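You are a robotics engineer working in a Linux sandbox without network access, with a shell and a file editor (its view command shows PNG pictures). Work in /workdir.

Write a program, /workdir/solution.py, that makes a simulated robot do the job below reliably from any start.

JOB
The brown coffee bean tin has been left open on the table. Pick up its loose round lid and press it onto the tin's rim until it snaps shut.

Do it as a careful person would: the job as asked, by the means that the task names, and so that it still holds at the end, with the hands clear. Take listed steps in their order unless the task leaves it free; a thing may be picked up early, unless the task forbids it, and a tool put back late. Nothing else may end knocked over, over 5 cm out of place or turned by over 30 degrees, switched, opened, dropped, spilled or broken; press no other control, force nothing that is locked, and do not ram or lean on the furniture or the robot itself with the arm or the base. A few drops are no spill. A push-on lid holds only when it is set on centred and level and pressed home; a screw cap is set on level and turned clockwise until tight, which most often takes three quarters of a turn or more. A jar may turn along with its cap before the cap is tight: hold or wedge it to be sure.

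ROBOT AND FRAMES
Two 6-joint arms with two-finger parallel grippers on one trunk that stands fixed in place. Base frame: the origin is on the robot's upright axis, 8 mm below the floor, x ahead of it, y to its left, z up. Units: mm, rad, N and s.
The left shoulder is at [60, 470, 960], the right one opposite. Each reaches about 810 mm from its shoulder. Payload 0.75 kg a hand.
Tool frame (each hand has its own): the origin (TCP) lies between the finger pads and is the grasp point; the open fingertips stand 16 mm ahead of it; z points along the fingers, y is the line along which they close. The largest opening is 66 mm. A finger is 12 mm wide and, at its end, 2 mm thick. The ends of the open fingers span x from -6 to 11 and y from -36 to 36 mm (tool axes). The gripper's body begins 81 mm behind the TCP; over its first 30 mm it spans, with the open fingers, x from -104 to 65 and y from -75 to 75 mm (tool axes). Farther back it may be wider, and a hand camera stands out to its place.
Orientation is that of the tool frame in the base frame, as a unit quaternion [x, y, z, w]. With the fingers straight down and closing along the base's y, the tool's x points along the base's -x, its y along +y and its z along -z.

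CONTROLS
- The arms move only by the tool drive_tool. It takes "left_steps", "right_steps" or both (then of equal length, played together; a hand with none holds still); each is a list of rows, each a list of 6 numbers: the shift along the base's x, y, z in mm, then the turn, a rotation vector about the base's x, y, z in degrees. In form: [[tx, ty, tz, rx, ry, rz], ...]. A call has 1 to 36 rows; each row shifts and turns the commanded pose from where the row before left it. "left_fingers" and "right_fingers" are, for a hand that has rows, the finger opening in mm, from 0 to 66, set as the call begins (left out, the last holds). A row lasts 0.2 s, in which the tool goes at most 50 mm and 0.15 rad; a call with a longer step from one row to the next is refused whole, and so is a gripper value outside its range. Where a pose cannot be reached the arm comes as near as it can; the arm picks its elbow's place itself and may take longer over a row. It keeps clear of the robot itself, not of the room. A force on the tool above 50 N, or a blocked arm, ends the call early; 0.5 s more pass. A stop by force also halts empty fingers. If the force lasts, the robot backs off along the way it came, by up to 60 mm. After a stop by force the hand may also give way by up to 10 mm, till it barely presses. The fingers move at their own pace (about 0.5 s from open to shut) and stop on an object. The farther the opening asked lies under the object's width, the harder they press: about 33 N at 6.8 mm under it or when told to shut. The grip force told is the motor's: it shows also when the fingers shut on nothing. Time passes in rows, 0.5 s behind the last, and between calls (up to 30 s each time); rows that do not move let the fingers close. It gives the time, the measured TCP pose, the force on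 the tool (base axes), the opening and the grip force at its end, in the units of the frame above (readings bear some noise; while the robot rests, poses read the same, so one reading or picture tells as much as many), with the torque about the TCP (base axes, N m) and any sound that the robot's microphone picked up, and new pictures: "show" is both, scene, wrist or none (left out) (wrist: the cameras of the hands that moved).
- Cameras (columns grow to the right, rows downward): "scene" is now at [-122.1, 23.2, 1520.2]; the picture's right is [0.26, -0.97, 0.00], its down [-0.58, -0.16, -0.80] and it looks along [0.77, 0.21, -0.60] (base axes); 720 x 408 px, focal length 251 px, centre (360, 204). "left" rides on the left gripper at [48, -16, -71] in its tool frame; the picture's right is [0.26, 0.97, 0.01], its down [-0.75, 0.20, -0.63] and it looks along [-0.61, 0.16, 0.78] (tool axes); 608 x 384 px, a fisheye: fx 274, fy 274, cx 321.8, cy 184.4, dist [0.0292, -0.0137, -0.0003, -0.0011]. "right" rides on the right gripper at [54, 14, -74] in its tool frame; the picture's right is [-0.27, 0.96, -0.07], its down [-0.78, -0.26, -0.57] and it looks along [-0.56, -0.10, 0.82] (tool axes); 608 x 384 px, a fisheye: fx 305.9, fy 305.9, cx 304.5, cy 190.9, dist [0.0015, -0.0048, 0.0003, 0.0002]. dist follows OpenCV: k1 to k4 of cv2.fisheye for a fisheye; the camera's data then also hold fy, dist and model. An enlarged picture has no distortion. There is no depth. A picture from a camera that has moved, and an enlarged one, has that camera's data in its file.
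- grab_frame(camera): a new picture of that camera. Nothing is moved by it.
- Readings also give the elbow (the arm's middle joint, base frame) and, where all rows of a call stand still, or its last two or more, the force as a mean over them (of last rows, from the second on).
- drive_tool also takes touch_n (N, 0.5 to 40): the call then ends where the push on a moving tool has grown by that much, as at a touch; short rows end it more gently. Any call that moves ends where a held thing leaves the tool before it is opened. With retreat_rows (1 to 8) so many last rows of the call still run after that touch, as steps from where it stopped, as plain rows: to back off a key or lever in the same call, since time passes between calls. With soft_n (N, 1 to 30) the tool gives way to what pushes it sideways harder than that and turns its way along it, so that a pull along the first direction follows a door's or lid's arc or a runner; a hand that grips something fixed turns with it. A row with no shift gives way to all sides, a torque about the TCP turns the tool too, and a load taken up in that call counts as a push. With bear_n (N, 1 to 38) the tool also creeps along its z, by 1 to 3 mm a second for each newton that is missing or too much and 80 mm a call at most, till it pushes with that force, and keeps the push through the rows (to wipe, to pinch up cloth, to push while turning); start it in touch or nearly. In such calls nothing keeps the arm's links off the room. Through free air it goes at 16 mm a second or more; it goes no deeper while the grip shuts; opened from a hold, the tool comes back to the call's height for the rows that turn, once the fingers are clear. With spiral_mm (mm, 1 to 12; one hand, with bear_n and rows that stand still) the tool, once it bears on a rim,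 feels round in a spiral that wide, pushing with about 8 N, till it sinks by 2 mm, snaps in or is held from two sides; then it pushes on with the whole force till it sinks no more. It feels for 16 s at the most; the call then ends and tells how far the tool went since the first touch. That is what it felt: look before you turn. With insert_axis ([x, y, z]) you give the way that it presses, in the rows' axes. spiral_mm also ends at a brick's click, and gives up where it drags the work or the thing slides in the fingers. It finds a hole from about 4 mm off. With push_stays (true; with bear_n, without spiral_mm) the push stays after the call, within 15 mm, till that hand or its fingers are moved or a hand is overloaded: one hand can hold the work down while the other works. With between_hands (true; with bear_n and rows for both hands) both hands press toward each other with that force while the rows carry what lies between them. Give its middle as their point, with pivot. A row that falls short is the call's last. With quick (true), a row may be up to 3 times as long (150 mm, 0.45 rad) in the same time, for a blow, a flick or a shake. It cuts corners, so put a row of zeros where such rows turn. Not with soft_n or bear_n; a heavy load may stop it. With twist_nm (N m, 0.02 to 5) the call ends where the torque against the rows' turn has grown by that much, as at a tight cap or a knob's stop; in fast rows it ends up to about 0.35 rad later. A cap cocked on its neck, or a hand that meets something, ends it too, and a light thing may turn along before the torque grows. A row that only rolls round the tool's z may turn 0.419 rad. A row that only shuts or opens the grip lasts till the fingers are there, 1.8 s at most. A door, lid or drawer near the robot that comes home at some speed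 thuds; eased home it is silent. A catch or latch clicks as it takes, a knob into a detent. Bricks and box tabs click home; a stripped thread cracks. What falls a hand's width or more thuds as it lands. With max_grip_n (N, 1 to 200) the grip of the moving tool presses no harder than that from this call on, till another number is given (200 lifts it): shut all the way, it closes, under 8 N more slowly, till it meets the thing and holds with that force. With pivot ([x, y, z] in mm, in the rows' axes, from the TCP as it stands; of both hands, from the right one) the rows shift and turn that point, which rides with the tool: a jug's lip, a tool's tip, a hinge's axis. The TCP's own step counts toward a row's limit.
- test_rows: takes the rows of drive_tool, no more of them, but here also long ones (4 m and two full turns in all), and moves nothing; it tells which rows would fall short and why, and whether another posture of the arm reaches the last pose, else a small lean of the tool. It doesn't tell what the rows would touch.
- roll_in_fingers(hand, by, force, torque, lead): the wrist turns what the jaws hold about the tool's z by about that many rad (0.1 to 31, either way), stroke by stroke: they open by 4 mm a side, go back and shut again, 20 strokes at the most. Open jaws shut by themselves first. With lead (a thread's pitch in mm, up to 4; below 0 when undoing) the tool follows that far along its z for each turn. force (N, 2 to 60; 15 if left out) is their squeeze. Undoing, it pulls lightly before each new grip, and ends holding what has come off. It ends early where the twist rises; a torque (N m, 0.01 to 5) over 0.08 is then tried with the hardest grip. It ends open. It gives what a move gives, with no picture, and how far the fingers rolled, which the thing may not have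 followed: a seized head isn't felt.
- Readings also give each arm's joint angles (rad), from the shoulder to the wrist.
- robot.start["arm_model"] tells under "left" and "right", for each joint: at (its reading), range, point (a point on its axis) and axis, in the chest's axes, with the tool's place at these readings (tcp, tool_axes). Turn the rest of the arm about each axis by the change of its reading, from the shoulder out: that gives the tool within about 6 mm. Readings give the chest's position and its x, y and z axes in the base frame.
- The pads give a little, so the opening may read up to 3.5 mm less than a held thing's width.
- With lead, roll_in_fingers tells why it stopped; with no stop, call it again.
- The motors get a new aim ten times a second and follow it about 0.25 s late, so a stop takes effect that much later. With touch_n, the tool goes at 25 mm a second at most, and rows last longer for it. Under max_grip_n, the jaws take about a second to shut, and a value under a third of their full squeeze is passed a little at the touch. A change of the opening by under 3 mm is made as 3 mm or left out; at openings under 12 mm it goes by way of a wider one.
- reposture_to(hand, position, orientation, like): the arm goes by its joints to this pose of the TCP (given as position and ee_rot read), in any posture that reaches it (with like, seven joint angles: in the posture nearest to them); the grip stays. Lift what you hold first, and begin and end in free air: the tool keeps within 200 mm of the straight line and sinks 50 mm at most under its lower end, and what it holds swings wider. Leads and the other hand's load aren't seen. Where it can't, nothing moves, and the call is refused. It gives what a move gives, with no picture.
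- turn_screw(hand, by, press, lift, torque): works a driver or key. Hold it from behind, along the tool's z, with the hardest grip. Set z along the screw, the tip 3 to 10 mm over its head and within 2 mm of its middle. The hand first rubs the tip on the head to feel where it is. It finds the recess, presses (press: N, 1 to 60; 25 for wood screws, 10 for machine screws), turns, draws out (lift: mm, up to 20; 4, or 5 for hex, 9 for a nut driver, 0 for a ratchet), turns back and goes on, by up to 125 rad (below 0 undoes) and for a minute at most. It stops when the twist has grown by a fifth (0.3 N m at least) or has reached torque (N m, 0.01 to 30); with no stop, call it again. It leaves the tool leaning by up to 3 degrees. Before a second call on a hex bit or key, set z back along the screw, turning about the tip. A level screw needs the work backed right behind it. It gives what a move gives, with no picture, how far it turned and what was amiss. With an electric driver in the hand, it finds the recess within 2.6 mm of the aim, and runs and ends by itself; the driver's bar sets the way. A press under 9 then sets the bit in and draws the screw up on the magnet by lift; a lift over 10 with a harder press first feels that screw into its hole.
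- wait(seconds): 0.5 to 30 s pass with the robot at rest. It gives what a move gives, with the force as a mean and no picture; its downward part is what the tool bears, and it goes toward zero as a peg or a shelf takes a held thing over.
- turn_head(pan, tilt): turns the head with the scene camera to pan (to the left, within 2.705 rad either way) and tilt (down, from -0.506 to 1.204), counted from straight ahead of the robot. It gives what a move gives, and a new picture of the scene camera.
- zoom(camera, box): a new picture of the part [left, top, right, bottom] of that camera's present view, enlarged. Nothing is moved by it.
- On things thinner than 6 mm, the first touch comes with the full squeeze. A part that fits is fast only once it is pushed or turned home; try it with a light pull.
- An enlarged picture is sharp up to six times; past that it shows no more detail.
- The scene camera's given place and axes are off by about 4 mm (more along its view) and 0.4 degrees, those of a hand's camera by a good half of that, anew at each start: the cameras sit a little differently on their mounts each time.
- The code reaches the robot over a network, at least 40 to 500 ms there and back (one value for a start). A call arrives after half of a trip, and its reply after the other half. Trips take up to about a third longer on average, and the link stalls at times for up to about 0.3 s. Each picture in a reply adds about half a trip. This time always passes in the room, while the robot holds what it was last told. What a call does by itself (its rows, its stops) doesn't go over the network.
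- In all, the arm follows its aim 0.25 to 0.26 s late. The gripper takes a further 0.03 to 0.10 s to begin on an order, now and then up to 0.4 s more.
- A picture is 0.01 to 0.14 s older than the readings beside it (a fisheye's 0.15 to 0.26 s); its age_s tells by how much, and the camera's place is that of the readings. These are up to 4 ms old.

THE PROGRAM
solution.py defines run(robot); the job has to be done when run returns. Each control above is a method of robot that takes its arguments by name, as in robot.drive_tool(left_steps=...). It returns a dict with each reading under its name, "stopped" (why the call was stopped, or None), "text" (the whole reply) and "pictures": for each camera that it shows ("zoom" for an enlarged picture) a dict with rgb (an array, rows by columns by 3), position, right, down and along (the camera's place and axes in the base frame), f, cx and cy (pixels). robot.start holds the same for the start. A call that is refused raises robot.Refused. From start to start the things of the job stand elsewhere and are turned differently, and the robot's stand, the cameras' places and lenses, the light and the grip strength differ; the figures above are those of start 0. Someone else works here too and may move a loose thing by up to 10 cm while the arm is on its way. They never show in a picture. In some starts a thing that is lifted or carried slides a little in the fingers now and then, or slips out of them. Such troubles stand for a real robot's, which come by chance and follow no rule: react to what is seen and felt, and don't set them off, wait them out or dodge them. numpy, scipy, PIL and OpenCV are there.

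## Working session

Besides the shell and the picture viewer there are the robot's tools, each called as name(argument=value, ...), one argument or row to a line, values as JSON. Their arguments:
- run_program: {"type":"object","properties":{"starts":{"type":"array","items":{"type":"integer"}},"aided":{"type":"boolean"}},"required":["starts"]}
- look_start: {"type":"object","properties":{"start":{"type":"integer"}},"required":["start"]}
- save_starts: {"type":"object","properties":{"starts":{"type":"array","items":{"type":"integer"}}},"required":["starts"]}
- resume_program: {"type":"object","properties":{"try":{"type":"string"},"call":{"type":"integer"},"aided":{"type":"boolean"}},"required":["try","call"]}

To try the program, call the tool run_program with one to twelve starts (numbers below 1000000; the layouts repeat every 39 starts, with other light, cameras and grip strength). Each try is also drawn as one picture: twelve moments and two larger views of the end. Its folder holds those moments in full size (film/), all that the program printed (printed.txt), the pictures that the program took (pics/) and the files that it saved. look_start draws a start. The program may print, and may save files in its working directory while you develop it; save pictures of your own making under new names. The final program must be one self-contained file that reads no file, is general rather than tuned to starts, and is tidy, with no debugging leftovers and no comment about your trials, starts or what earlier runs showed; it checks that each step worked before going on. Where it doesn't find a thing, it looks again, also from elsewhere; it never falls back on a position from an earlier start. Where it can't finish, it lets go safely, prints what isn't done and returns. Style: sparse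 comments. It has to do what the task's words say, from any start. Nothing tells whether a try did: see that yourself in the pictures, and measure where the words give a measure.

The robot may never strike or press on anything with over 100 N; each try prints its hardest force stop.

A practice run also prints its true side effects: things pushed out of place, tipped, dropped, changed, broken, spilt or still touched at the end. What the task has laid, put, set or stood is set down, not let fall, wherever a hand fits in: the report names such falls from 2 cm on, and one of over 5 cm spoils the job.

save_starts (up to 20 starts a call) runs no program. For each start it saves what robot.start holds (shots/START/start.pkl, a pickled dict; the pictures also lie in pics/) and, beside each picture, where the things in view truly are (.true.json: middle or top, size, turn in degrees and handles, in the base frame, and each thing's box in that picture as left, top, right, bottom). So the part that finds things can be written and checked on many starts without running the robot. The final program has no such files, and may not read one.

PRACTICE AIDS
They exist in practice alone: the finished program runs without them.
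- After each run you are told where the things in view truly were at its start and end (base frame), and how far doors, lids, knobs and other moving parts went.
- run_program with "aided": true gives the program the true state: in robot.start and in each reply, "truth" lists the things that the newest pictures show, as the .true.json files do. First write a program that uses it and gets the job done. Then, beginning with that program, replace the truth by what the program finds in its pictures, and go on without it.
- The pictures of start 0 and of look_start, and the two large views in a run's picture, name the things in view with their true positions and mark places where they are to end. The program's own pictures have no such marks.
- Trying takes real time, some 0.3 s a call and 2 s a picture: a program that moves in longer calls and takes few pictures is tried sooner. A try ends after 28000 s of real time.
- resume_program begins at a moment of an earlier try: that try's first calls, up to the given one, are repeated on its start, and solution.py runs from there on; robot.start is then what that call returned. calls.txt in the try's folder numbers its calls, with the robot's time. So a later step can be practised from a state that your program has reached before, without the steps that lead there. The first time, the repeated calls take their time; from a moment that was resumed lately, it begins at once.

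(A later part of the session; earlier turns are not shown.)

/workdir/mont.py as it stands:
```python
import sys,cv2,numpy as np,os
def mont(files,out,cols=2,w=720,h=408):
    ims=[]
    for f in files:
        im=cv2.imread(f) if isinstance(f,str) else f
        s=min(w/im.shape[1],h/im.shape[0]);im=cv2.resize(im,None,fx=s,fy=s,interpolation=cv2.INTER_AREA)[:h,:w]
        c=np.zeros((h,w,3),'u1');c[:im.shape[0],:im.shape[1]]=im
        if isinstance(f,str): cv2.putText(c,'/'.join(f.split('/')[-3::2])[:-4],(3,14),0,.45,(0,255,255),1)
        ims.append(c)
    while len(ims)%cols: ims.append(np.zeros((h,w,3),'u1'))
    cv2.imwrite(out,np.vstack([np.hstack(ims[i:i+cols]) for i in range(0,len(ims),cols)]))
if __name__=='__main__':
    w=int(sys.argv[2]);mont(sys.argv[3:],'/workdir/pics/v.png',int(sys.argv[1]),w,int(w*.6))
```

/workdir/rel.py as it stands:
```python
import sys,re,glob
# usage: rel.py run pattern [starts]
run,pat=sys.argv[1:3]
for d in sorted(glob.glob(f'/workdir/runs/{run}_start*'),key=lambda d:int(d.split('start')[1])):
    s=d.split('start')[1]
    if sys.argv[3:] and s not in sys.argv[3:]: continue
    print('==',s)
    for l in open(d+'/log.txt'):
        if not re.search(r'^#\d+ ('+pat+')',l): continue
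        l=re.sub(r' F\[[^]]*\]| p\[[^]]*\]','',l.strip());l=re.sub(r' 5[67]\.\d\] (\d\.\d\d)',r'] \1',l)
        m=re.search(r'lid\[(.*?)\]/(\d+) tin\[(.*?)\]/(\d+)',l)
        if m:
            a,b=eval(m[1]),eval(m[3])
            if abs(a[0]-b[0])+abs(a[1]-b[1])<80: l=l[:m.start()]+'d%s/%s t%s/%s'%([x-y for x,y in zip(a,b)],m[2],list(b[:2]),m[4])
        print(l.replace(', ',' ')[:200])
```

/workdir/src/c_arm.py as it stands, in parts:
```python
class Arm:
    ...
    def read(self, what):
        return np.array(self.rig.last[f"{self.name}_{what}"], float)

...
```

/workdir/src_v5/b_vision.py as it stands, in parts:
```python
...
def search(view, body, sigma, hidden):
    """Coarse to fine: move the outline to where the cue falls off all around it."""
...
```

```bash
cd /workdir && python3 rel.py 065 'SETBACK|lens|raised|pressed|straighten|droop|shove' | cut -c1-210
```

```text
== 12
#7 lens r err[-0.4 0.0 -3.3] w66.0 | 0.80 [54.8 6.5 -71.8] || tin[474 45 770]/0
#9 lens r err[-1.5 -1.3 -0.9] w66.0 | 0.80 [54.8 6.5 -71.8] || tin[474 45 770]/0
#9 lens r err[-1.5 -1.3 -0.9] w66.0 | 0.80 [54.8 6.5 -71.8] || tin[474 45 770]/0
#11 lens r err[1.1 -0.8 -1.5] w66.0 | 0.91 [54.7 6.2 -71.9] || lid[596 135 718]/0 tin[474 45 770]/0
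#12 lens l err[-0.0 -1.4 -2.4] w66.0 | 0.61 [44.3 -9.5 -68.9] || lid[596 135 718]/0 tin[474 45 770]/0
#14 lens l err[0.6 1.0 -0.0] w66.0 | 0.75 [44.1 -9.7 -69.0] || lid[596 135 718]/0 tin[474 45 770]/0
#14 lens l err[0.6 1.0 -0.0] w66.0 | 0.75 [44.1 -9.7 -69.0] || lid[596 135 718]/0 tin[474 45 770]/0
#16 lens l err[-1.0 -1.5 0.4] w66.0 | 0.77 [43.8 -7.1 -66.1] || lid[596 135 718]/0 tin[474 45 770]/0
#16 lens l err[-1.0 -1.5 0.4] w66.0 | 0.77 [43.8 -7.1 -66.1] || lid[596 135 718]/0 tin[474 45 770]/0
#18 lens l err[0.6 -1.0 0.4] w66.0 | 0.77 [43.8 -7.1 -66.1] || lid[596 135 718]/0 tin[474 45 770]/0
#45 raised l err[1.0 -0.3 0.5] w31.9 |  || lid[556 174 718]/0 tin[474 45 770]/0
#78 pressed l err[0.7 -0.6 0.1] w0.0 | 6 [0.7 -0.6 3.0] || d[0 0 55]/0 t[478 40]/0
== 3009
#7 lens l err[-0.1 -0.7 -3.5] w66.0 | 0.88 [53.1 -15.3 -74.2] || lid[444 11 728]/0 tin[567 -196 780]/0
#9 lens l err[1.0 1.1 -0.1] w66.0 | 0.95 [53.1 -15.3 -74.4] || lid[444 11 728]/0 tin[567 -196 780]/0
#37 raised r err[-0.5 -1.8 -0.0] w32.0 |  || lid[400 10 737]/11 tin[567 -196 780]/0
#73 pressed r err[-0.9 -0.6 0.1] w0.0 | 12 [-0.9 -0.6 2.1] || d[0 0 55]/0 t[570 -196]/0
== 3015
#7 lens r err[-0.4 -0.1 -1.8] w65.9 | 0.89 [41.4 16.0 -69.6] || tin[474 45 770]/0
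#9 lens r err[-1.0 -2.7 -1.9] w65.9 | 0.89 [41.4 16.0 -69.6] || tin[474 45 770]/0
#9 lens r err[-1.0 -2.7 -1.9] w65.9 | 0.89 [41.4 16.0 -69.6] || tin[474 45 770]/0
#11 lens r err[-0.5 -1.5 -0.1] w65.9 | 0.92 [41.3 16.2 -69.6] || lid[596 135 718]/0 tin[474 45 770]/0
#12 lens l err[1.3 -0.5 -3.8] w65.9 | 0.67 [52.4 -13.6 -69.4] || lid[596 135 718]/0 tin[474 45 770]/0
#14 lens l err[-2.2 2.1 -0.8] w65.9 | 0.98 [52.0 -13.9 -65.2] || lid[596 135 718]/0 tin[474 45 770]/0
#32 SETBACK the lid is not where it was || lid[590 142 718]/0 tin[474 45 770]/0
#41 shove l err[-1.3 1.7 -1.8] w0.0 |  || lid[590 142 718]/0 tin[474 45 770]/0
#55 shove l err[1.5 -2.0 0.9] w0.0 |  || lid[611 190 718]/0 tin[474 45 770]/0
#72 raised l err[-0.3 -1.4 -2.5] w31.8 |  || lid[618 239 719]/2 tin[474 45 770]/0
#109 pressed l err[0.1 -0.2 0.0] w0.0 | 22 [0.1 -0.2 2.7] || d[0 0 55]/0 t[481 41]/0
== 3018
#50 raised l err[1.4 -0.3 1.7] w32.1 |  || lid[529 148 728]/0 tin[455 48 780]/0
#91 pressed l err[-0.1 -0.4 -1.1] w0.0 | 36 [-0.1 -0.4 3.4] || d[0 0 55]/0 t[464 41]/0
== 3025
#33 raised r err[-0.4 -1.5 -1.5] w31.9 |  || lid[386 38 733]/5 tin[554 -95 781]/0
#66 pressed r err[-0.8 1.0 -0.1] w0.0 | 6 [-0.8 1.0 3.6] || d[0 0 56]/0 t[563 -91]/0
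== 3026
#7 lens l err[0.1 0.3 -3.0] w66.1 | 0.86 [52.0 -9.0 -72.6] || lid[485 -25 722]/0 tin[568 -130 774]/0
#9 lens l err[1.3 0.5 -0.2] w66.1 | 0.89 [52.0 -9.0 -72.4] || lid[485 -25 722]/0 tin[568 -130 774]/0
#9 lens l err[1.3 0.5 -0.2] w66.1 | 0.89 [52.0 -9.0 -72.4] || lid[485 -25 722]/0 tin[568 -130 774]/0
#11 lens l err[-1.0 -0.1 1.0] w66.1 | 0.92 [52.3 -8.8 -72.2] || lid[485 -25 722]/0 tin[568 -130 774]/0
#39 raised r err[-1.3 -0.4 -0.5] w32.0 |  || lid[430 -22 732]/12 tin[568 -130 774]/0
#42 SETBACK the right arm stopped short (stopped in row 5 (right hand): the held thing left the tool; the commanded pose is now the measured one) || lid[454 -7 722]/180 tin[568 -130 774]/0
#63 SETBACK the lid is not where it was || lid[454 -7 722]/180 tin[568 -130 774]/0
#72 shove l err[5.2 -0.3 -0.8] w0.0 |  || lid[454 -7 722]/180 tin[568 -130 774]/0
#89 raised r err[1.7 0.7 1.4] w32.0 |  || lid[422 -46 733]/166 tin[568 -130 774]/0
#128 pressed r err[-0.2 -1.9 -1.1] w0.0 | 26 [-0.2 -1.9 2.8] || d[0 0 56]/0 t[568 -124]/0
== 3027
#24 SETBACK the lid is not where it was || lid[530 47 722]/0 tin[591 -144 774]/0
#33 shove l err[0.3 0.7 -0.4] w0.0 |  || lid[530 47 722]/0 tin[591 -144 774]/0
#47 shove l err[-2.0 0.7 -2.0] w0.0 |  || lid[491 11 722]/0 tin[591 -144 774]/0
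#64 raised r err[0.6 -0.2 -1.6] w32.0 |  || lid[474 -15 723]/2 tin[618 -57 774]/0
#73 SETBACK the tin is not where it was || lid[559 -176 930]/7 tin[618 -57 774]/0
#114 pressed r err[0.5 -0.1 -0.9] w0.0 | 30 [0.5 -0.1 5.8] || d[0 0 55]/0 t[619 -55]/0
== 3029
#7 lens r err[0.5 0.0 -3.2] w66.0 | 0.80 [45.7 13.6 -71.4] || lid[545 31 725]/0 tin[606 -142 777]/0
#9 lens r err[0.8 -1.0 0.7] w66.0 | 1.00 [45.8 13.6 -71.4] || lid[545 31 725]/0 tin[606 -142 777]/0
#10 lens l err[-0.6 -1.1 -2.2] w66.0 | 0.70 [54.5 -11.4 -71.1] || lid[545 31 725]/0 tin[606 -142 777]/0
#12 lens l err[0.6 0.9 -0.0] w66.0 | 0.89 [56.1 -11.3 -72.0] || lid[545 31 725]/0 tin[606 -142 777]/0
#12 lens l err[0.6 0.9 -0.0] w66.0 | 0.89 [56.1 -11.3 -72.0] || lid[545 31 725]/0 tin[606 -142 777]/0
#14 lens l err[-0.3 -0.2 0.3] w66.0 | 1.00 [56.2 -11.5 -71.8] || lid[545 31 725]/0 tin[606 -142 777]/0
#41 raised r err[0.1 1.1 1.4] w32.0 |  || lid[483 24 728]/4 tin[606 -142 777]/0
#50 SETBACK the lid has shifted in the fingers || d[-13 -3 70]/13 t[606 -142]/0
#61 SETBACK the lid has shifted in the fingers || d[-13 -4 70]/13 t[606 -142]/0
#72 SETBACK the lid has shifted in the fingers || d[-14 -6 70]/12 t[608 -140]/0
#110 pressed r err[-1.2 -0.4 0.6] w0.0 | 18 [-1.2 -0.4 2.4] || d[0 0 55]/0 t[631 -139]/0
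== 3030
#33 raised r err[-0.2 -0.6 -0.6] w31.8 |  || lid[455 95 743]/10 tin[589 -182 787]/0
#71 pressed r err[-0.4 -0.3 -0.1] w0.0 | 26 [-0.4 -0.3 2.1] || d[0 0 56]/0 t[594 -182]/0
== 3040
#7 lens r err[0.3 0.7 -3.6] w66.0 | 0.53 [50.7 9.0 -70.4] || lid[425 14 723]/0 tin[509 -73 775]/0
#9 lens r err[0.6 -0.6 3.7] w66.0 | 0.98 [49.9 9.6 -74.0] || lid[425 14 723]/0 tin[509 -73 775]/0
#36 raised r err[-1.7 0.9 1.7] w32.0 |  || lid[395 -24 727]/4 tin[509 -73 775]/0
#74 pressed r err[0.3 -0.1 -0.1] w0.0 | 26 [0.3 -0.1 2.9] || d[0 0 56]/0 t[513 -66]/0
== 6001
#7 lens l err[-0.3 -0.7 -2.1] w66.0 | 0.84 [48.6 -13.0 -69.6] || tin[565 -108 770]/0
#9 lens l err[0.9 1.4 -1.4] w66.0 | 0.92 [48.7 -13.0 -69.4] || lid[567 39 718]/0 tin[565 -108 770]/0
#37 raised r err[0.4 -0.9 0.7] w32.0 |  || lid[518 12 724]/7 tin[565 -108 770]/0
#75 pressed r err[0.2 -0.5 -1.1] w0.0 | 26 [0.2 -0.5 2.6] || d[0 0 55]/0 t[567 -106]/0
== 6002
#33 raised r err[-2.8 -0.6 -0.7] w32.1 |  || lid[353 -5 738]/6 tin[484 -50 785]/0
#37 SETBACK things have been moved || d[14 -60 134]/3 t[484 -50]/0
#80 pressed r err[-0.7 0.1 -0.1] w0.0 | 26 [-0.7 0.1 3.3] || d[0 0 55]/0 t[491 -46]/0
```

```bash
cd /workdir && sed -n '/near/,/SETBACK/p' runs/065_start3026/log.txt | head -12 | cut -c1-250; echo; sed -n '/near/,$p' runs/065_start3029/log.txt | grep -v 'force r' | cut -c1-250
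```

```text
#36 near r p[363.3 -65.8 745.0] err[-3.7 -3.7 -3.1] F[-5 -6 10] w32.0 | 24.00 54.00 [-0.1 -0.2 0.8] [0.6 0.5 0.0 -2.6 -0.2 1.6] || lid[426, -24, 722]/0 tin[568, -130, 774]/0
#38 around r p[379.8 -50.7 721.3] err[-1.4 -1.3 -2.4] F[-8 -6  8] w32.0 |  || lid[426, -24, 722]/0 tin[568, -130, 774]/0
#39 raised r p[385.3 -47.1 748.8] err[-1.3 -0.4 -0.5] F[  5   6 -15] w32.0 |  || lid[430, -22, 732]/12 tin[568, -130, 774]/0
#41 lifted r p[410.0 -35.9 779.4] err[0.9 -0.0 0.1] F[ -4  -2 -11] w11.3 |  || lid[457, -8, 768]/20 tin[568, -130, 774]/0
#42 ['stopped in row 5 (right hand): the held thing left the tool; the commanded pose is now the measured one']
#42 SETBACK the right arm stopped short (stopped in row 5 (right hand): the held thing left the tool; the commanded pose is now the measured one) || lid[454, -7, 722]/180 tin[568, -130, 774]/0
#86 near r p[354.5 -91.5 743.4] err[-3.7 -3.5 -5.0] F[-4 -4 10] w32.0 | 24.00 54.00 [-0.2 -0.3 1.2] [0.5 0.7 -0.1 -2.6 -0.5 1.6] || lid[416, -50, 722]/180 tin[568, -130, 774]/0
#88 around r p[372.1 -76.6 722.7] err[-0.2 -1.4 -1.3] F[-7 -7 10] w32.0 |  || lid[416, -50, 722]/180 tin[568, -130, 774]/0
#89 raised r p[379.5 -71.9 750.8] err[1.7 0.7 1.4] F[  6   8 -13] w32.0 |  || lid[422, -46, 733]/166 tin[568, -130, 774]/0
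#91 lifted r p[401.2 -60.4 781.8] err[0.8 1.4 2.3] F[ -3  -2 -10] w11.2 |  || lid[446, -32, 770]/159 tin[568, -130, 774]/0
#94 confirm [0.0 0.2 0.0] 0.82 0.60 || lid[544, -128, 908]/6 tin[568, -130, 774]/0
#95 sight r p[509.7 -167.5 908.4] err[1.1 -0.9 0.3] F[-8 -5  8] w11.0 | tin 14 [-0.3 2.1 -1.0] [0.3 1.7 57.3] 0.82 0.57 || lid[544, -128, 908]/6 tin[568, -130, 774]/0

#38 near r p[417.8 -18.5 753.0] err[-1.6 -0.2 -1.8] F[-5 -8 11] w32.0 | 12.00 30.00 [-0.6 -0.4 -0.1] [-1.1 0.0 -0.4 4.5 2.1 2.6] || lid[482, 22, 725]/0 tin[606, -142, 777]/0
#40 around r p[435.9 -8.2 728.9] err[-0.5 -1.1 -0.5] F[ -8 -10  10] w32.0 |  || lid[482, 22, 725]/0 tin[606, -142, 777]/0
#41 raised r p[438.2 -5.0 744.1] err[0.1 1.1 1.4] F[  5  10 -16] w32.0 |  || lid[483, 24, 728]/4 tin[606, -142, 777]/0
#43 lifted r p[460.5 5.6 774.1] err[1.0 -1.4 1.4] F[ -2  -1 -10] w11.6 |  || lid[504, 34, 751]/27 tin[606, -142, 777]/0
#45 confirm [-0.0 -0.1 0.0] 0.96 0.56 || lid[589, -149, 893]/24 tin[606, -142, 777]/0
#46 sight r p[537.7 -166.8 913.1] err[-2.7 -0.7 -4.3] F[0 1 5] w10.9 | tin 14 [-1.3 -1.9 -1.1] [-0.1 0.2 57.3] 0.76 0.81 || lid[589, -149, 893]/24 tin[606, -142, 777]/0
#48 sight r p[541.6 -171.6 879.4] err[0.1 -0.4 0.0] F[-8 -6  9] w10.5 | tin 4 [-0.5 -2.1 0.6] [-0.3 -0.2 57.3] 0.74 0.67 || lid[594, -153, 868]/14 tin[606, -142, 777]/0
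#50 head r p[540.6 -162.4 856.8] err[0.8 -0.0 3.5] F[-6 -6 11] w10.5 | [-13.9 3.9 -0.3] [0.2 -2.0 -0.1] 0.20 0.50 || lid[593, -145, 847]/13 tin[606, -142, 777]/0
#50 SETBACK the lid has shifted in the fingers || lid[593, -145, 847]/13 tin[606, -142, 777]/0
#54 survey 0.00 [603.9 -141.7 837.3] 0.94 None None [666.1 151.4 840.3] || lid[592, -143, 1006]/13 tin[606, -142, 777]/0
#56 confirm [-0.0 -0.1 0.0] 0.95 0.59 || lid[591, -151, 892]/29 tin[606, -142, 777]/0
#57 sight r p[541.9 -167.4 916.4] err[1.4 -1.3 -0.9] F[0 1 5] w10.5 | tin 14 [-0.7 -1.4 0.1] [-0.2 0.1 57.3] 0.75 0.81 || lid[590, -151, 891]/29 tin[606, -142, 777]/0
#59 sight r p[541.6 -171.0 877.7] err[-0.1 0.1 -1.8] F[-8 -5 10] w10.5 | tin 4 [-0.6 -3.0 -0.2] [-0.3 -0.2 57.3] 0.67 0.65 || lid[594, -151, 867]/14 tin[606, -142, 777]/0
#61 head r p[540.4 -162.4 856.0] err[0.5 0.0 2.8] F[-7 -7 12] w10.9 | [-13.6 3.3 -0.3] [0.7 -1.8 -0.0] 0.21 0.47 || lid[593, -146, 847]/13 tin[606, -142, 777]/0
#61 SETBACK the lid has shifted in the fingers || lid[593, -146, 847]/13 tin[606, -142, 777]/0
#65 survey 0.00 [604.4 -141.7 837.3] 0.94 None None [663.5 148.1 840.3] || lid[593, -146, 1086]/16 tin[606, -142, 777]/0
#67 confirm [-0.1 -0.1 0.0] 0.97 0.58 || lid[588, -149, 889]/32 tin[606, -142, 777]/0
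#68 sight r p[540.7 -166.0 914.5] err[-0.2 0.1 -2.8] F[1 3 6] w10.5 | tin 14 [-1.8 -2.3 -1.0] [-0.1 0.0 57.3] 0.74 0.76 || lid[588, -149, 889]/32 tin[606, -142, 777]/0
#70 sight r p[541.8 -170.7 877.8] err[0.1 0.7 -1.6] F[-8 -6 10] w10.5 | tin 4 [-0.0 -1.9 0.5] [-0.4 -0.0 57.3] 0.72 0.65 || lid[593, -152, 864]/17 tin[606, -142, 777]/0
#72 head r p[541.8 -163.2 856.8] err[1.4 -0.9 3.5] F[-6 -8 12] w10.9 | [-12.2 3.5 -0.4] [0.3 -1.9 -0.1] 0.17 0.50 || lid[594, -146, 847]/12 tin[608, -140, 777]/0
#72 SETBACK the lid has shifted in the fingers || lid[594, -146, 847]/12 tin[608, -140, 777]/0
#76 survey 0.00 [606.0 -140.2 837.3] 0.97 None None [663.5 148.1 840.3] || lid[595, -146, 1086]/12 tin[608, -141, 777]/0
#78 confirm [0.0 -0.0 -0.0] 0.97 0.76 || lid[598, -158, 889]/29 tin[608, -141, 777]/0
#79 sight r p[572.0 -198.9 914.5] err[-1.2 0.8 -2.9] F[-13  -2   5] w10.9 | tin 14 [1.5 2.5 1.6] [-0.8 0.1 57.3] 0.81 0.80 || lid[599, -159, 889]/29 tin[608, -141, 777]/0
#81 sight r p[577.6 -201.5 878.0] err[-0.5 -0.1 -1.1] F[-12  -3   9] w10.9 | tin 4 [-0.3 -4.7 0.6] [-0.2 -1.5 57.3] 0.68 0.66 || lid[606, -154, 867]/13 tin[608, -141, 777]/0
#83 head r p[572.1 -196.6 856.3] err[1.9 0.4 3.7] F[-9 -3 11] w10.9 | [-24.5 -9.0 -0.5] [3.7 2.6 0.5] 0.67 0.30 || lid[601, -153, 847]/12 tin[608, -141, 777]/0
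#83 aim r p[572.1 -196.6 856.3] err[1.9 0.4 3.7] F[-9 -3 11] w10.9 | [-7.1 -10.9 28.2] [-27.9 -21.1 24.0] [-1.9 6.0 52.6] [11.4 5.0 33.8] 27.04 || lid[601, -153, 847]/12 tin[608, -141, 777]/0
#84 over r p[601.4 -206.7 837.9] err[1.3 -0.6 1.4] F[-12  -2  11] w10.9 | -9.00 [-0.1 10.0 0.0] || lid[628, -160, 840]/3 tin[632, -147, 777]/0
#85 in r p[601.5 -200.5 835.6] err[1.5 -1.5 -0.9] F[-6 -4  7] w10.9 |  || lid[628, -154, 839]/5 tin[633, -143, 777]/0
#87 open r p[598.5 -201.8 836.2] err[-0.0 -0.1 -0.3] F[ 15   4 -15] w40.1 |  || lid[628, -154, 838]/11 tin[633, -143, 777]/0
#91 on tin [-2.6 -12.0 6.5] [-4.3 -8.7 56.5] 0.94 1.00 0.06 || lid[628, -154, 838]/11 tin[633, -143, 777]/0
#93 pushed r p[610.0 -198.3 832.0] err[0.0 -0.0 -0.7] F[-14  -5   9] w0.0 | 3 [-4.4 -11.1 0.0] || lid[634, -140, 834]/1 tin[633, -141, 777]/0
#95 on tin [1.0 0.1 3.3] [0.1 -0.0 57.3] 0.98 1.00 0.12 || lid[634, -141, 833]/0 tin[633, -141, 777]/0
#98 on tin [1.2 0.0 3.1] [0.0 -0.0 57.3] 0.98 1.00 0.11 || lid[634, -141, 833]/0 tin[633, -141, 777]/0
#98 survey 0.00 [631.8 -140.4 837.3] 0.87 [633.0 -140.4 840.4] 149.75 [666.1 151.4 840.3] || lid[634, -141, 833]/0 tin[633, -141, 777]/0
#100 sight r p[625.4 -142.2 937.0] err[0.0 2.2 0.1] F[-19 -12  -1] w0.0 | lid 14 [5.3 5.2 -0.4] [-1.2 2.0 57.2] 1.00 0.47 || lid[634, -141, 833]/0 tin[633, -141, 777]/0
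#102 sight r p[625.1 -142.2 885.2] err[-0.1 0.2 -0.5] F[-3 -2  4] w0.0 | lid 4 [-4.8 1.9 3.4] [-1.1 3.1 57.2] 1.00 0.47 || lid[634, -141, 833]/0 tin[633, -141, 777]/0
#109 ['heard: snap']
#110 pressed r p[622.2 -143.5 853.9] err[-1.2 -0.4 0.6] F[ 5  1 12] w0.0 | 18 [-1.2 -0.4 2.4] || lid[631, -139, 832]/0 tin[631, -139, 777]/0
#116 on tin [0.4 -0.1 2.5] [0.0 -0.0 57.3] 0.98 1.00 0.12 || lid[633, -137, 832]/0 tin[633, -137, 777]/0
#116 survey 0.00 [631.7 -136.8 837.3] 0.80 [632.1 -136.9 839.8] 149.24 [663.1 151.1 840.3] || lid[633, -137, 832]/0 tin[633, -137, 777]/0
```

```bash
cd /workdir && ls runs/065_start3029/ runs/065_start3029/pics | tr '\n' ' '; cd runs/065_start3029; cd /workdir; python3 mont.py 3 520 runs/065_start3029/fit0{38,45,46,48,50,83}.jpg; for r in runs/04*_start3029 runs/04*_start3026; do echo $r; [ -f $r/log.txt ] && grep -E 'lifted|SETB|head|droop' $r/log.txt | cut -c1-230; done
```

```text
runs/065_start3029/: calls.txt film film.png fit000.jpg fit006.jpg fit007.jpg fit009.jpg fit012.jpg fit014.jpg fit018.jpg fit020.jpg fit028.jpg fit030.jpg fit032.jpg fit035.jpg fit036.jpg fit038.jpg fit045.jpg fit046.jpg fit048.jpg fit050.jpg fit054.jpg fit056.jpg fit057.jpg fit059.jpg fit061.jpg fit065.jpg fit067.jpg fit068.jpg fit070.jpg fit072.jpg fit076.jpg fit078.jpg fit079.jpg fit081.jpg fit083.jpg fit091.jpg fit095.jpg fit098.jpg fit100.jpg fit102.jpg fit116.jpg follow.txt head006.pkl head007.pkl head016.pkl head030.pkl head031.pkl head032.pkl head033.pkl head035.pkl head045.pkl head050.pkl head053.pkl head054.pkl head056.pkl head061.pkl head064.pkl head065.pkl head067.pkl head072.pkl head075.pkl head076.pkl head078.pkl head083.pkl head091.pkl head095.pkl head097.pkl head098.pkl head115.pkl head116.pkl held050.pkl held061.pkl held072.pkl held083.pkl log.txt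 on007.pkl on032.pkl on091.pkl on095.pkl on098.pkl on116.pkl pics printed.txt solution.py tin046.pkl tin048.pkl tin057.pkl tin059.pkl tin068.pkl tin070.pkl tin079.pkl tin081.pkl  runs/065_start3029/pics: 000_left.json 000_left.png 000_right.json 000_right.png 000_scene.json 000_scene.png 006_scene.json 006_scene.png 007_zoom.json 007_zoom.png 008_zoom.json 008_zoom.png 011_right.json 011_right.png 015_left.json 015_left.png 017_left.json 017_left.png 020_zoom.json 020_zoom.png 023_left.json 023_left.png 025_left.json 025_left.png 035_left.json 035_left.png 038_zoom.json 038_zoom.png 039_zoom.json 039_zoom.png 040_zoom.json 040_zoom.png 041_zoom.json 041_zoom.png 044_zoom.json 044_zoom.png 045_right.json 045_right.png 047_right.json 047_right.png 056_zoom.json 056_zoom.png 057_right.json 057_right.png 060_right.json 060_right.png 062_zoom.json 062_zoom.png 066_zoom.json 066_zoom.png 067_zoom.json 067_zoom.png 069_zoom.json 069_zoom.png 070_right.json 070_right.png 073_right.json 073_right.png 075_zoom.json 075_zoom.png 079_zoom.json 079_zoom.png 080_zoom.json 080_zoom.png 082_zoom.json 082_zoom.png 083_right.json 083_right.png 086_right.json 086_right.png 088_zoom.json 088_zoom.png 092_zoom.json 092_zoom.png 093_zoom.json 093_zoom.png 095_zoom.json 095_zoom.png 096_right.json 096_right.png 099_right.json 099_right.png 101_zoom.json 101_zoom.png 110_zoom.json 110_zoom.png 115_zoom.json 115_zoom.png 118_zoom.json 118_zoom.png 119_zoom.json 119_zoom.png 121_right.json 121_right.png 124_right.json 124_right.png 139_zoom.json 139_zoom.png 140_zoom.json 140_zoom.png runs/042_start3029
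runs/049_start3029
#34 lifted r p[457.1 9.6 772.3] err[-0.4 0.5 -0.3] F[-3 -2 -9] w11.2 |  || lid[501, 40, 760]/12 tin[606, -142, 777]/0
#41 head r p[540.3 -163.6 853.5] err[0.4 -1.3 0.2] F[-7 -7 10] w11.2 | [-1.3 1.3 -0.4] [-0.0 0.1 0.0] 0.95 0.55 || lid[591, -146, 860]/8 tin[606, -142, 777]/0
runs/041_start3026
runs/049_start3026
#35 lifted r p[409.7 -33.7 780.8] err[-0.2 0.1 1.5] F[ -3  -2 -10] w11.3 |  || lid[455, -5, 771]/18 tin[568, -130, 774]/0
#42 head r p[500.2 -134.9 845.7] err[0.8 -0.1 1.2] F[-6 -6 10] w11.3 | [7.6 5.4 0.3] [-4.1 0.5 -0.7] 0.98 0.60 || lid[554, -122, 862]/14 tin[568, -130, 774]/0
```

View /workdir/pics/v.png

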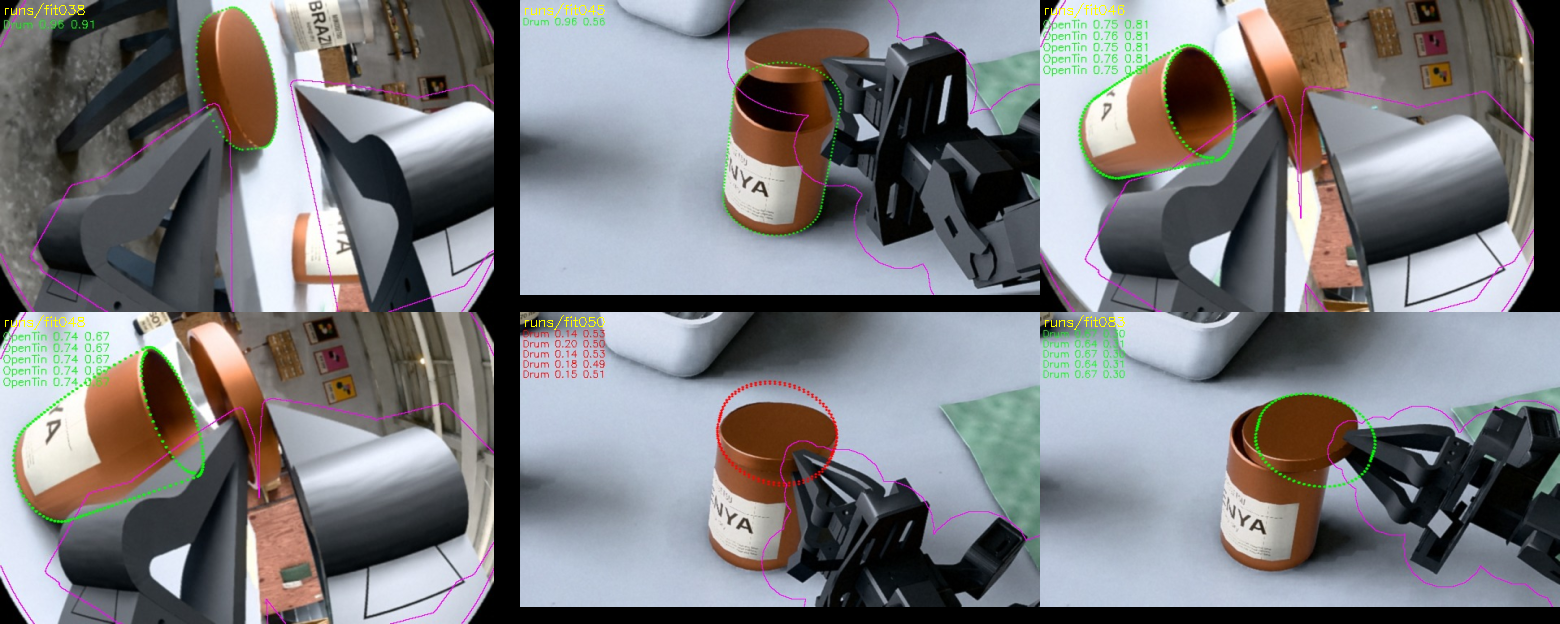

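```bash
cd /workdir && cat ld.py | head -30; sed -n 1,260p src/b_vision.py
```

```text
import json,cv2,numpy as np,sys
sys.path.insert(0,'/workdir/src')
np.set_printoptions(precision=2,suppress=True,linewidth=200)
def data(f):
    d=json.load(open(f[:-4]+'.json'));d['rgb']=np.ascontiguousarray(cv2.imread(f)[...,::-1]);return d
import pickle
class Fake:
    def __init__(s,n=0): s.start=pickle.load(open(f'/workdir/shots/{n}/start.pkl','rb'))
class View:
    """A picture with its camera."""

    def __init__(self, data):
        self.rgb = cv2.GaussianBlur(np.asarray(data["rgb"], np.float32), (0, 0), 0.7)
        self.p = np.array(data["position"], float)
        self.R = Rotation.from_matrix(np.column_stack([data["right"], data["down"], data["along"]])).as_matrix()
        self.f = np.array([data["f"], data.get("fy", data["f"])], float)
        self.c = np.array([data["cx"], data["cy"]], float) - 0.5
        self.dist = np.array(data["dist"], float) if data.get("model") == "fisheye" else None
        self.size = np.array(self.rgb.shape[1::-1])
        self.blind = np.zeros(self.rgb.shape[:2], bool)

    def _bend(self, theta):
        return theta * (1 + sum(k * theta ** (2 * i + 2) for i, k in enumerate(self.dist)))

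    def project(self, points):
        q = (np.asarray(points, float) - self.p) @ self.R
        if self.dist is None:
            return self.c + self.f * q[..., :2] / np.maximum(q[..., 2:], 1.0)
        r = norm(q[..., :2])[..., None] + 1e-9
        return self.c + self.f * self._bend(np.arctan2(r, q[..., 2:])) * q[..., :2] / r

    def rays(self, pixels):
        q = (np.asarray(pixels, float) - self.c) / self.f
        r = norm(q)[..., None] + 1e-9
        theta = np.arctan(r)
        for _ in range(0 if self.dist is None else 8):
            theta = theta + r - self._bend(theta)
        return np.concatenate([q / r * np.sin(theta), np.cos(theta)], -1) @ self.R.T

    def on_level(self, pixels, z):
        d = self.rays(pixels)
        return self.p + d * (z - self.p[2]) / np.minimum(d[..., 2:], -0.05)

    def cover(self, points, grow=0):
        """Mask of the convex shape that the points span in the picture."""
        mask = np.zeros(self.blind.shape, np.uint8)
        hull = cv2.convexHull(np.clip(self.project(points), -5000, 5000).round().astype(np.int32))
        cv2.fillConvexPoly(mask, hull, 1)
        if grow:
            cv2.polylines(mask, [hull], True, int(grow > 0), 2 * abs(grow))
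        return mask > 0

    def shows(self, pixels, hidden):
        inside = ((pixels > 3) & (pixels < self.size - 4)).all(-1)
        return inside & ~pick(hidden, pixels)

    @cached_property
    def all_rays(self):
        return self.rays(np.dstack(np.meshgrid(*map(np.arange, self.size))))

    @cached_property
    def white(self):
        pixels = self.rgb[::4, ::4].reshape(-1, 3)
        least = pixels.min(1)
        return np.median(pixels[least >= np.percentile(least, 80)], axis=0)

    @cached_property
    def light(self):
        return (self.rgb / self.white).mean(2)

    @cached_property
    def dark(self):
        return 1 - self.light

    @cached_property
    def brown(self):
        r, g, b = np.log(self.rgb / self.white + 0.04).transpose(2, 0, 1)
        return np.clip(np.minimum(1.9 * (r - g), 1.3 * (r - b)), 0, 1.2)


def pick(image, pixels):
    u = np.clip(np.rint(pixels[..., 0]).astype(int), 0, image.shape[1] - 1)
    v = np.clip(np.rint(pixels[..., 1]).astype(int), 0, image.shape[0] - 1)
    return image[v, u]


def sample(image, pixels):
    grid = pixels.astype(np.float32)
    return cv2.remap(image, grid[..., 0], grid[..., 1], cv2.INTER_LINEAR, borderMode=cv2.BORDER_REPLICATE)


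class Body:
    """A rigid shape whose outline can be fitted to a picture. The map named by cue falls across it."""

    cue = "brown"
    support = 0.0
    seen = 0.0

    def __init__(self, p, R):
        self.p, self.R = np.array(p, float), R

    def moved(self, shift, turn=(0, 0, 0), pivot=None):
        pivot = self.p if pivot is None else pivot
        other = copy.copy(self)
        other.p, other.R = pivot + rot(turn) @ (self.p - pivot) + shift, rot(turn) @ self.R
        return other

    def held_at(self, p, R):
        """This body, given in a tool's frame, with the tool at a pose."""
        return self.moved(p, rotvec(R), np.zeros(3))

    def place(self, local):
        return self.p + np.asarray(local, float) @ self.R.T

    def trace(self, view):
        """Outline points, their pixels and the outward normals in the picture."""
        points, tangents, inner = self.outline((view.p - self.p) @ self.R)
        pixels = view.project(self.place(points))
        normals = unit(view.project(self.place(points + 0.1 * tangents)) - pixels)[:, ::-1] * [1, -1]
        normals *= np.sign((normals * (pixels - view.project(self.place(inner)))).sum(1, keepdims=True))
        return self.place(points), pixels, normals


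class Drum(Body):
    """A cylinder that hangs down from the middle of its top."""

    def __init__(self, p, radius, height, R=np.eye(3)):
        super().__init__(p, R)
        self.radius, self.height = radius, height

    @property
    def axis(self):
        return self.R[:, 2]

    def ring(self, share=1.0, depth=0.0):
        return self.place(CIRCLE * self.radius * share - UP * depth)

    def hull(self):
        return np.vstack([self.ring(1, depth) for depth in np.linspace(0, self.height, 4)])

    def cover(self, view, margin):
        """Mask of the drum in the picture, grown by a margin in mm."""
        eye, rays = (view.p - self.p) @ self.R, view.all_rays @ self.R + 1e-9
        ends = (np.array([margin, -self.height - margin]) - eye[2]) / rays[..., 2:]
        nearest = np.clip(-(rays[..., :2] @ eye[:2]) / norm(rays[..., :2]) ** 2, ends.min(2), ends.max(2))
        return (nearest > 0) & (norm(eye[:2] + nearest[..., None] * rays[..., :2]) < self.radius + margin)

    def outline(self, eye):
        facing = CIRCLE @ eye > self.radius
        top, foot = CIRCLE[facing != (eye[2] > 0)], CIRCLE[facing != (eye[2] < -self.height)]
        points = [top * self.radius, foot * self.radius - UP * self.height]
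        tangents = [np.cross(UP, top), np.cross(UP, foot)]
        depths = np.linspace(2, self.height - 2, max(4, int(self.height / 4)))[:, None]
        for side in (1, -1):
            flank = heading(bearing(eye) + side * np.arccos(min(1.0, self.radius / norm(eye[:2]))))
            if facing.any():
                points.append(flank * self.radius - UP * depths)
                tangents.append(UP + 0 * depths)
        return np.vstack(points), np.vstack(tangents), -UP * self.height / 2


class OpenTin(Drum):
    """A drum whose outline takes in the near edge of its mouth."""

    def outline(self, eye):
        points, tangents, inner = super().outline(eye)
        mouth = CIRCLE[CIRCLE @ eye > self.radius] * (self.radius - 2.5)
        return (np.vstack([points, mouth]), np.vstack([tangents, unit(np.cross(UP, mouth))]),
                np.vstack([0 * points + inner, 0 * mouth]))


class Edge(Body):
    """The table's upper edge: x points into the table, y runs along it."""

    cue = "light"

    @property
    def inward(self):
        return self.R[:, 0]

    @property
    def along(self):
        return self.R[:, 1]

    def depth(self, points):
        return (points - self.p) @ self.inward

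    def outline(self, eye):
        points = np.outer(np.linspace(-260, 260, 105), [0, 1, 0])
        return points, 0 * points + [0, 1, 0], points + [5, 0, 0]


class Fingers(Body):
    """The ends of both fingers, as the hand's own camera sees them."""

    cue = "dark"
    LINES = np.array([[[8.5, 3.8, 13], [15.2, 18.2, -20]], [[-2.9, 0.3, 13], [-20.1, 5.0, -35]]])

    def __init__(self, p, R, opening):
        super().__init__(p, R)
        self.opening = opening

    def both(self, local):
        local = np.asarray(local, float) + [0, self.opening / 2, 0]
        return local, local * [1, -1, 1]

    def outline(self, eye):
        points = np.vstack([np.linspace(a, b, 16) for a, b in self.LINES])
        tangents = np.repeat(unit(self.LINES[:, 1] - self.LINES[:, 0]), 16, axis=0)
        inner = 0 * points + self.LINES.mean((0, 1))
        return np.vstack(self.both(points)), np.vstack([tangents, tangents * [1, -1, 1]]), np.vstack(self.both(inner))

    def cover(self, view, grow):
        wedge = [[x, y, z] for z, sides, thick in ((16, (-4, 9), 2), (-5, (-9, 13), 14), (-25, (-15, 16), 26),
                                                   (-58, (-24, 16), 36)) for x in sides for y in (0, thick)]
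        knuckle = [[x, y, z] for x in (-14, 16) for y in (20, 46) for z in (-26, -55)]
        return np.any([view.cover(self.place(part), grow) for shape in (wedge, knuckle)
                       for part in self.both(shape)], axis=0)


def pixel_rates(view, body, points, sigma):
    """How the points' pixels move with the body's six motions, each in units of its sigma."""
    moves = np.concatenate([np.eye(3)[:, None] + 0 * points, np.cross(np.eye(3)[:, None], points - body.p)])
    return (view.project(points + 1e-3 * sigma[:, None, None] * moves) - view.project(points)) / 1e-3


def search(view, body, sigma, hidden):
    """Coarse to fine: move the outline to where the cue falls off all around it."""
    cue, seen = getattr(view, body.cue), (~hidden).astype(np.float32)
    state, spread = np.zeros(6), np.eye(6)
    pose = body
    for blur in (6, 4, 3, 2, 1.5):
        soft = cv2.GaussianBlur(cue * seen, (0, 0), blur) / (cv2.GaussianBlur(seen, (0, 0), blur) + 1e-3)
        fall = -np.dstack(np.gradient(soft)[::-1]) * seen[..., None] * blur
        fall[[0, -1]] = fall[:, [0, -1]] = 0
        core = cv2.erode(cue * seen, np.ones((2 * int(blur) + 1,) * 2), borderValue=0)
        within = np.clip(4 * core - 1.2, 0, 1) * (body.cue == "brown")
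        points, pixels, normals = pose.trace(view)
        rates, base = pixel_rates(view, pose, points, sigma), state
        for count in (4000 if blur == 6 else 800, 800):
            trials = RANDOM.multivariate_normal(state, spread, count)
            at = pixels + np.tensordot(trials - base, rates, 1)
            match = np.tanh(8 * (pick(fall, at) * normals).sum(2)) - pick(within, at)
            score = match.mean(1) - 0.004 * (trials ** 2).sum(1)
            best = trials[np.argsort(-score)[:30]]
            state, spread = best.mean(0), 1.3 * np.cov(best.T) + 0.1 * spread
        pose = body.moved(*np.split(state * sigma, 2))
    return state


def find_edges(view, cue, pixels, normals, reach):
    """For each outline pixel, the offset along its normal to the likeliest edge, and that edge's weight."""
    steps = np.arange(-reach - 3, reach + 3.1, 0.5)
    at = pixels[:, None] + steps[:, None] * normals[:, None]
    beside = normals[:, None, ::-1] * [1, -1]
    rgb = sum(sample(view.rgb, at + k * beside) for k in (-1, 0, 1)) / 3
    level = sum(sample(cue, at + k * beside) for k in (-1, 0, 1)) / 3
    contrast = norm(rgb[:, 8:-4] - rgb[:, 4:-8]) / view.white.mean()
    fall = np.clip((level[:, 1:-11] - level[:, 11:-1]) / 0.25, 0, 1)
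    rows = np.arange(len(pixels))
    peaks = (contrast[:, 1:-1] >= contrast[:, :-2]) & (contrast[:, 1:-1] >= contrast[:, 2:])
    score = peaks * (np.minimum(contrast / 0.12, 1) * fall)[:, 1:-1]
    k = np.argmax(score * (1 + 0.3 * contrast[:, 1:-1] - 0.3 * np.abs(steps[7:-7]) / reach), axis=1)
    a, b, c = (contrast[rows, k + i] for i in range(3))
    return steps[k + 7] + np.clip(0.25 * (c - a) / (2 * b - a - c + 1e-6), -0.25, 0.25), score[rows, k]


def fit(view, body, shift, tilt=0.0, yaw=0.0, hidden=None):
```

```bash
cd /workdir && python3 - <<'E'
import glob,re
for f in sorted(glob.glob('runs/0[3-6]*/log.txt')):
    if int(f[5:8])<33: continue
    L=open(f).read().split('\n');out=[]
    for i,l in enumerate(L):
        if ' near ' in l:
            dip,sk=l.split('| ')[1].split()[:2]
        if ' lifted ' in l:
            t=l.split('lid[')[1].split('/')[1].split()[0];w=re.search(r' w([\d.]+)',l)[1]
            nx=[m for m in L[i:i+5] if 'tin 14' in m]
            t2=nx and (nx[0].split('lid[')[1].split('/')[1].split()[0],re.search(r' w([\d.]+)',nx[0])[1])
            out.append((dip[:-3],sk[:-3],t,w,t2))
    bad=[o for o in out if not o[4] or int(o[4][0])>12]
    if bad: print(f[5:-8],out)
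print(len(glob.glob('runs/*/held*.pkl')))
E
sed -n 48,56p runs/065_start3026/calls.txt | cut -c1-200
```

```text
035_start32 [('20', '48', '18', '11.1', [])]
037_start4 [('20', '54', '165', '10.7', ('165', '10.7'))]
038_start0 [('16', '30', '16', '10.9', [])]
038_start1 [('24', '60', '22', '11.0', ('18', '10.8'))]
038_start12 [('8', '6', '5', '11.1', [])]
038_start21 [('20', '18', '17', '11.2', [])]
038_start36 [('8', '0', '7', '10.8', []), ('8', '0', '175', '10.8', ('8', '10.8'))]
038_start6 [('24', '54', '20', '11.4', []), ('24', '60', '20', '11.4', ('4', '11.1'))]
038_start7 [('20', '48', '20', '11.0', []), ('20', '48', '20', '11.0', ('9', '11.0'))]
038_start8 [('16', '30', '15', '11.2', []), ('16', '24', '166', '10.9', ('9', '10.9'))]
038_start9 [('20', '42', '19', '10.8', [])]
039_start2008 [('20', '48', '18', '11.3', [])]
049_start3009 [('24', '60', '0', '0.0', []), ('24', '60', '23', '10.8', ('7', '10.8'))]
049_start3040 [('12', '12', '13', '9.9', []), ('12', '12', '11', '10.2', [])]
065_start3026 [('24', '54', '20', '11.3', []), ('24', '54', '159', '11.2', ('6', '11.0'))]
065_start3029 [('12', '30', '27', '11.6', ('24', '10.9'))]
065_start6002 [('16', '24', '13', '11.1', [])]
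71
48 111.8 s zoom
49 118.4 s drive_tool
50 118.8 s grab_frame
51 121.5 s drive_tool
52 121.9 s grab_frame
53 124.7 s drive_tool
54 126.6 s drive_tool
55 128.1 s drive_tool
56 131.1 s drive_tool
```

```bash
cd /workdir && sed -n 260,330p src/b_vision.py; cat t12.py | head -40; grep -l held t*.py
```

```text
def fit(view, body, shift, tilt=0.0, yaw=0.0, hidden=None):
    """The body's pose in the picture, given how far (one sigma) it may be from where it is thought to be.

    The result tells the share of its outline that is in sight (seen), and of that on a true edge (support).
    """
    hidden = view.blind if hidden is None else view.blind | hidden
    sigma = np.r_[shift * np.ones(3), tilt, tilt, yaw] + 1e-6
    state = search(view, body, sigma, hidden)
    for reach in (5, 4, 3, 2, 2):
        pose = body.moved(*np.split(state * sigma, 2))
        points, pixels, normals = pose.trace(view)
        shown = view.shows(pixels, hidden)
        offsets, weights = find_edges(view, getattr(view, body.cue), pixels, normals, reach)
        rates = (pixel_rates(view, pose, points, sigma) * normals).sum(2).T
        step = np.zeros(6)
        for _ in range(5):
            w = shown * weights / (1 + ((offsets - rates @ step) / (0.3 * reach)) ** 2)
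            step = np.linalg.solve(rates.T * w @ rates + np.eye(6), rates.T * w @ offsets - state)
        state = state + step
    pose = body.moved(*np.split(state * sigma, 2))
    hits = shown & (weights > 0.3) & (np.abs(offsets - rates @ step) < 1.2)
    pose.seen, pose.support = shown.mean(), hits.sum() / max(shown.sum(), 12)
    return pose


def best_fit(view, body, shift, tilt=0.0, hidden=None):
    """The search can settle on a wrong outline, so it is repeated from the guess and from the best so far."""
    best = fit(view, body, shift, tilt, hidden=hidden)
    for again in range(4):
        if best.support < 0.95:
            found = fit(view, body if again % 2 else best, shift, tilt, hidden=hidden)
            best = max(best, found, key=lambda pose: pose.support)
    return best


def brown_spots(view, z, hidden):
    """Places at height z in the thick of the larger brown patches."""
    mask = cv2.morphologyEx(((view.brown > 0.3) & ~hidden).astype(np.uint8), cv2.MORPH_OPEN, np.ones((3, 3)))
    depth = cv2.distanceTransform(np.pad(mask, 1), cv2.DIST_L2, 5)[1:-1, 1:-1].copy()
    spots = []
    while len(spots) < 8 and depth.max() > 4:
        v, u = np.unravel_index(np.argmax(depth), depth.shape)
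        place = view.on_level([u, v], z)
        radius = depth[v, u] * norm(place - view.p) / view.f[0]
        around = pick(view.light, view.project(place + 90 * CIRCLE))
        if 7 < radius < 70 and norm(place[:2]) < 1100 and np.mean(around > 0.55) > 0.25:
            spots.append(place)
        cv2.circle(depth, (int(u), int(v)), int(1.2 * depth[v, u]) + 10, 0, -1)
    return spots


def face_colour(view, drum, hidden):
    """The brown share of the drum's top, and how unevenly bright it is."""
    pixels = view.project(np.vstack([drum.ring(share) for share in (0.2, 0.4, 0.6, 0.8)]))
    pixels = pixels[view.shows(pixels, hidden)]
    if len(pixels) < 20:
        return 0.0, 0.0
    low, high = np.percentile(pick(view.rgb, pixels)[:, 0], [10, 95])
    return np.mean(pick(view.brown, pixels) > 0.2), 1 - low / high


def shows_hollow(view, lid, hidden):
    """Upside down, a lid shows its inner wall, in another shade than its floor."""
    far = CIRCLE @ unit(flat(lid.p - view.p)) > 0.5
    wall, floor = view.project(lid.ring(0.92, 6)[far]), view.project(lid.ring(0.8, 10)[far])
    shade = np.log(cv2.GaussianBlur(view.light, (0, 0), 1.5) + 0.02)
    steps = np.abs(pick(shade, wall) - pick(shade, floor))[view.shows(wall, hidden) & view.shows(floor, hidden)]
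    return steps.sum() > 0.12 * len(steps)


def find_tin(view):
from lib import *
import os
rows=[]
for n in sorted(map(int,os.listdir('shots'))):
    s=Fake(n).start
    for name in('left','right'):
        v=View(s['pictures'][name]);p=np.array(s[name+'_position']);R=Rotation.from_quat(s[name+'_ee_rot']).as_matrix()
        f=fit(v,Fingers(p,R,s[name+'_grip_width']),2.5)
        rows.append([n,name=='right',f.support,*((f.p-p)@R)])
rows=np.array(rows)
for lo,hi in((0,.5),(.5,.65),(.65,.8),(.8,.9),(.9,1.01)):
    r=rows[(rows[:,2]>=lo)&(rows[:,2]<hi)]
    print(lo,hi,len(r),r[:,3:].mean(0),r[:,3:].std(0),np.abs(r[:,3:]).max(0) if len(r) else '')
print(rows[(rows[:,2]<.7)|(norm(rows[:,3:])>6)])
```

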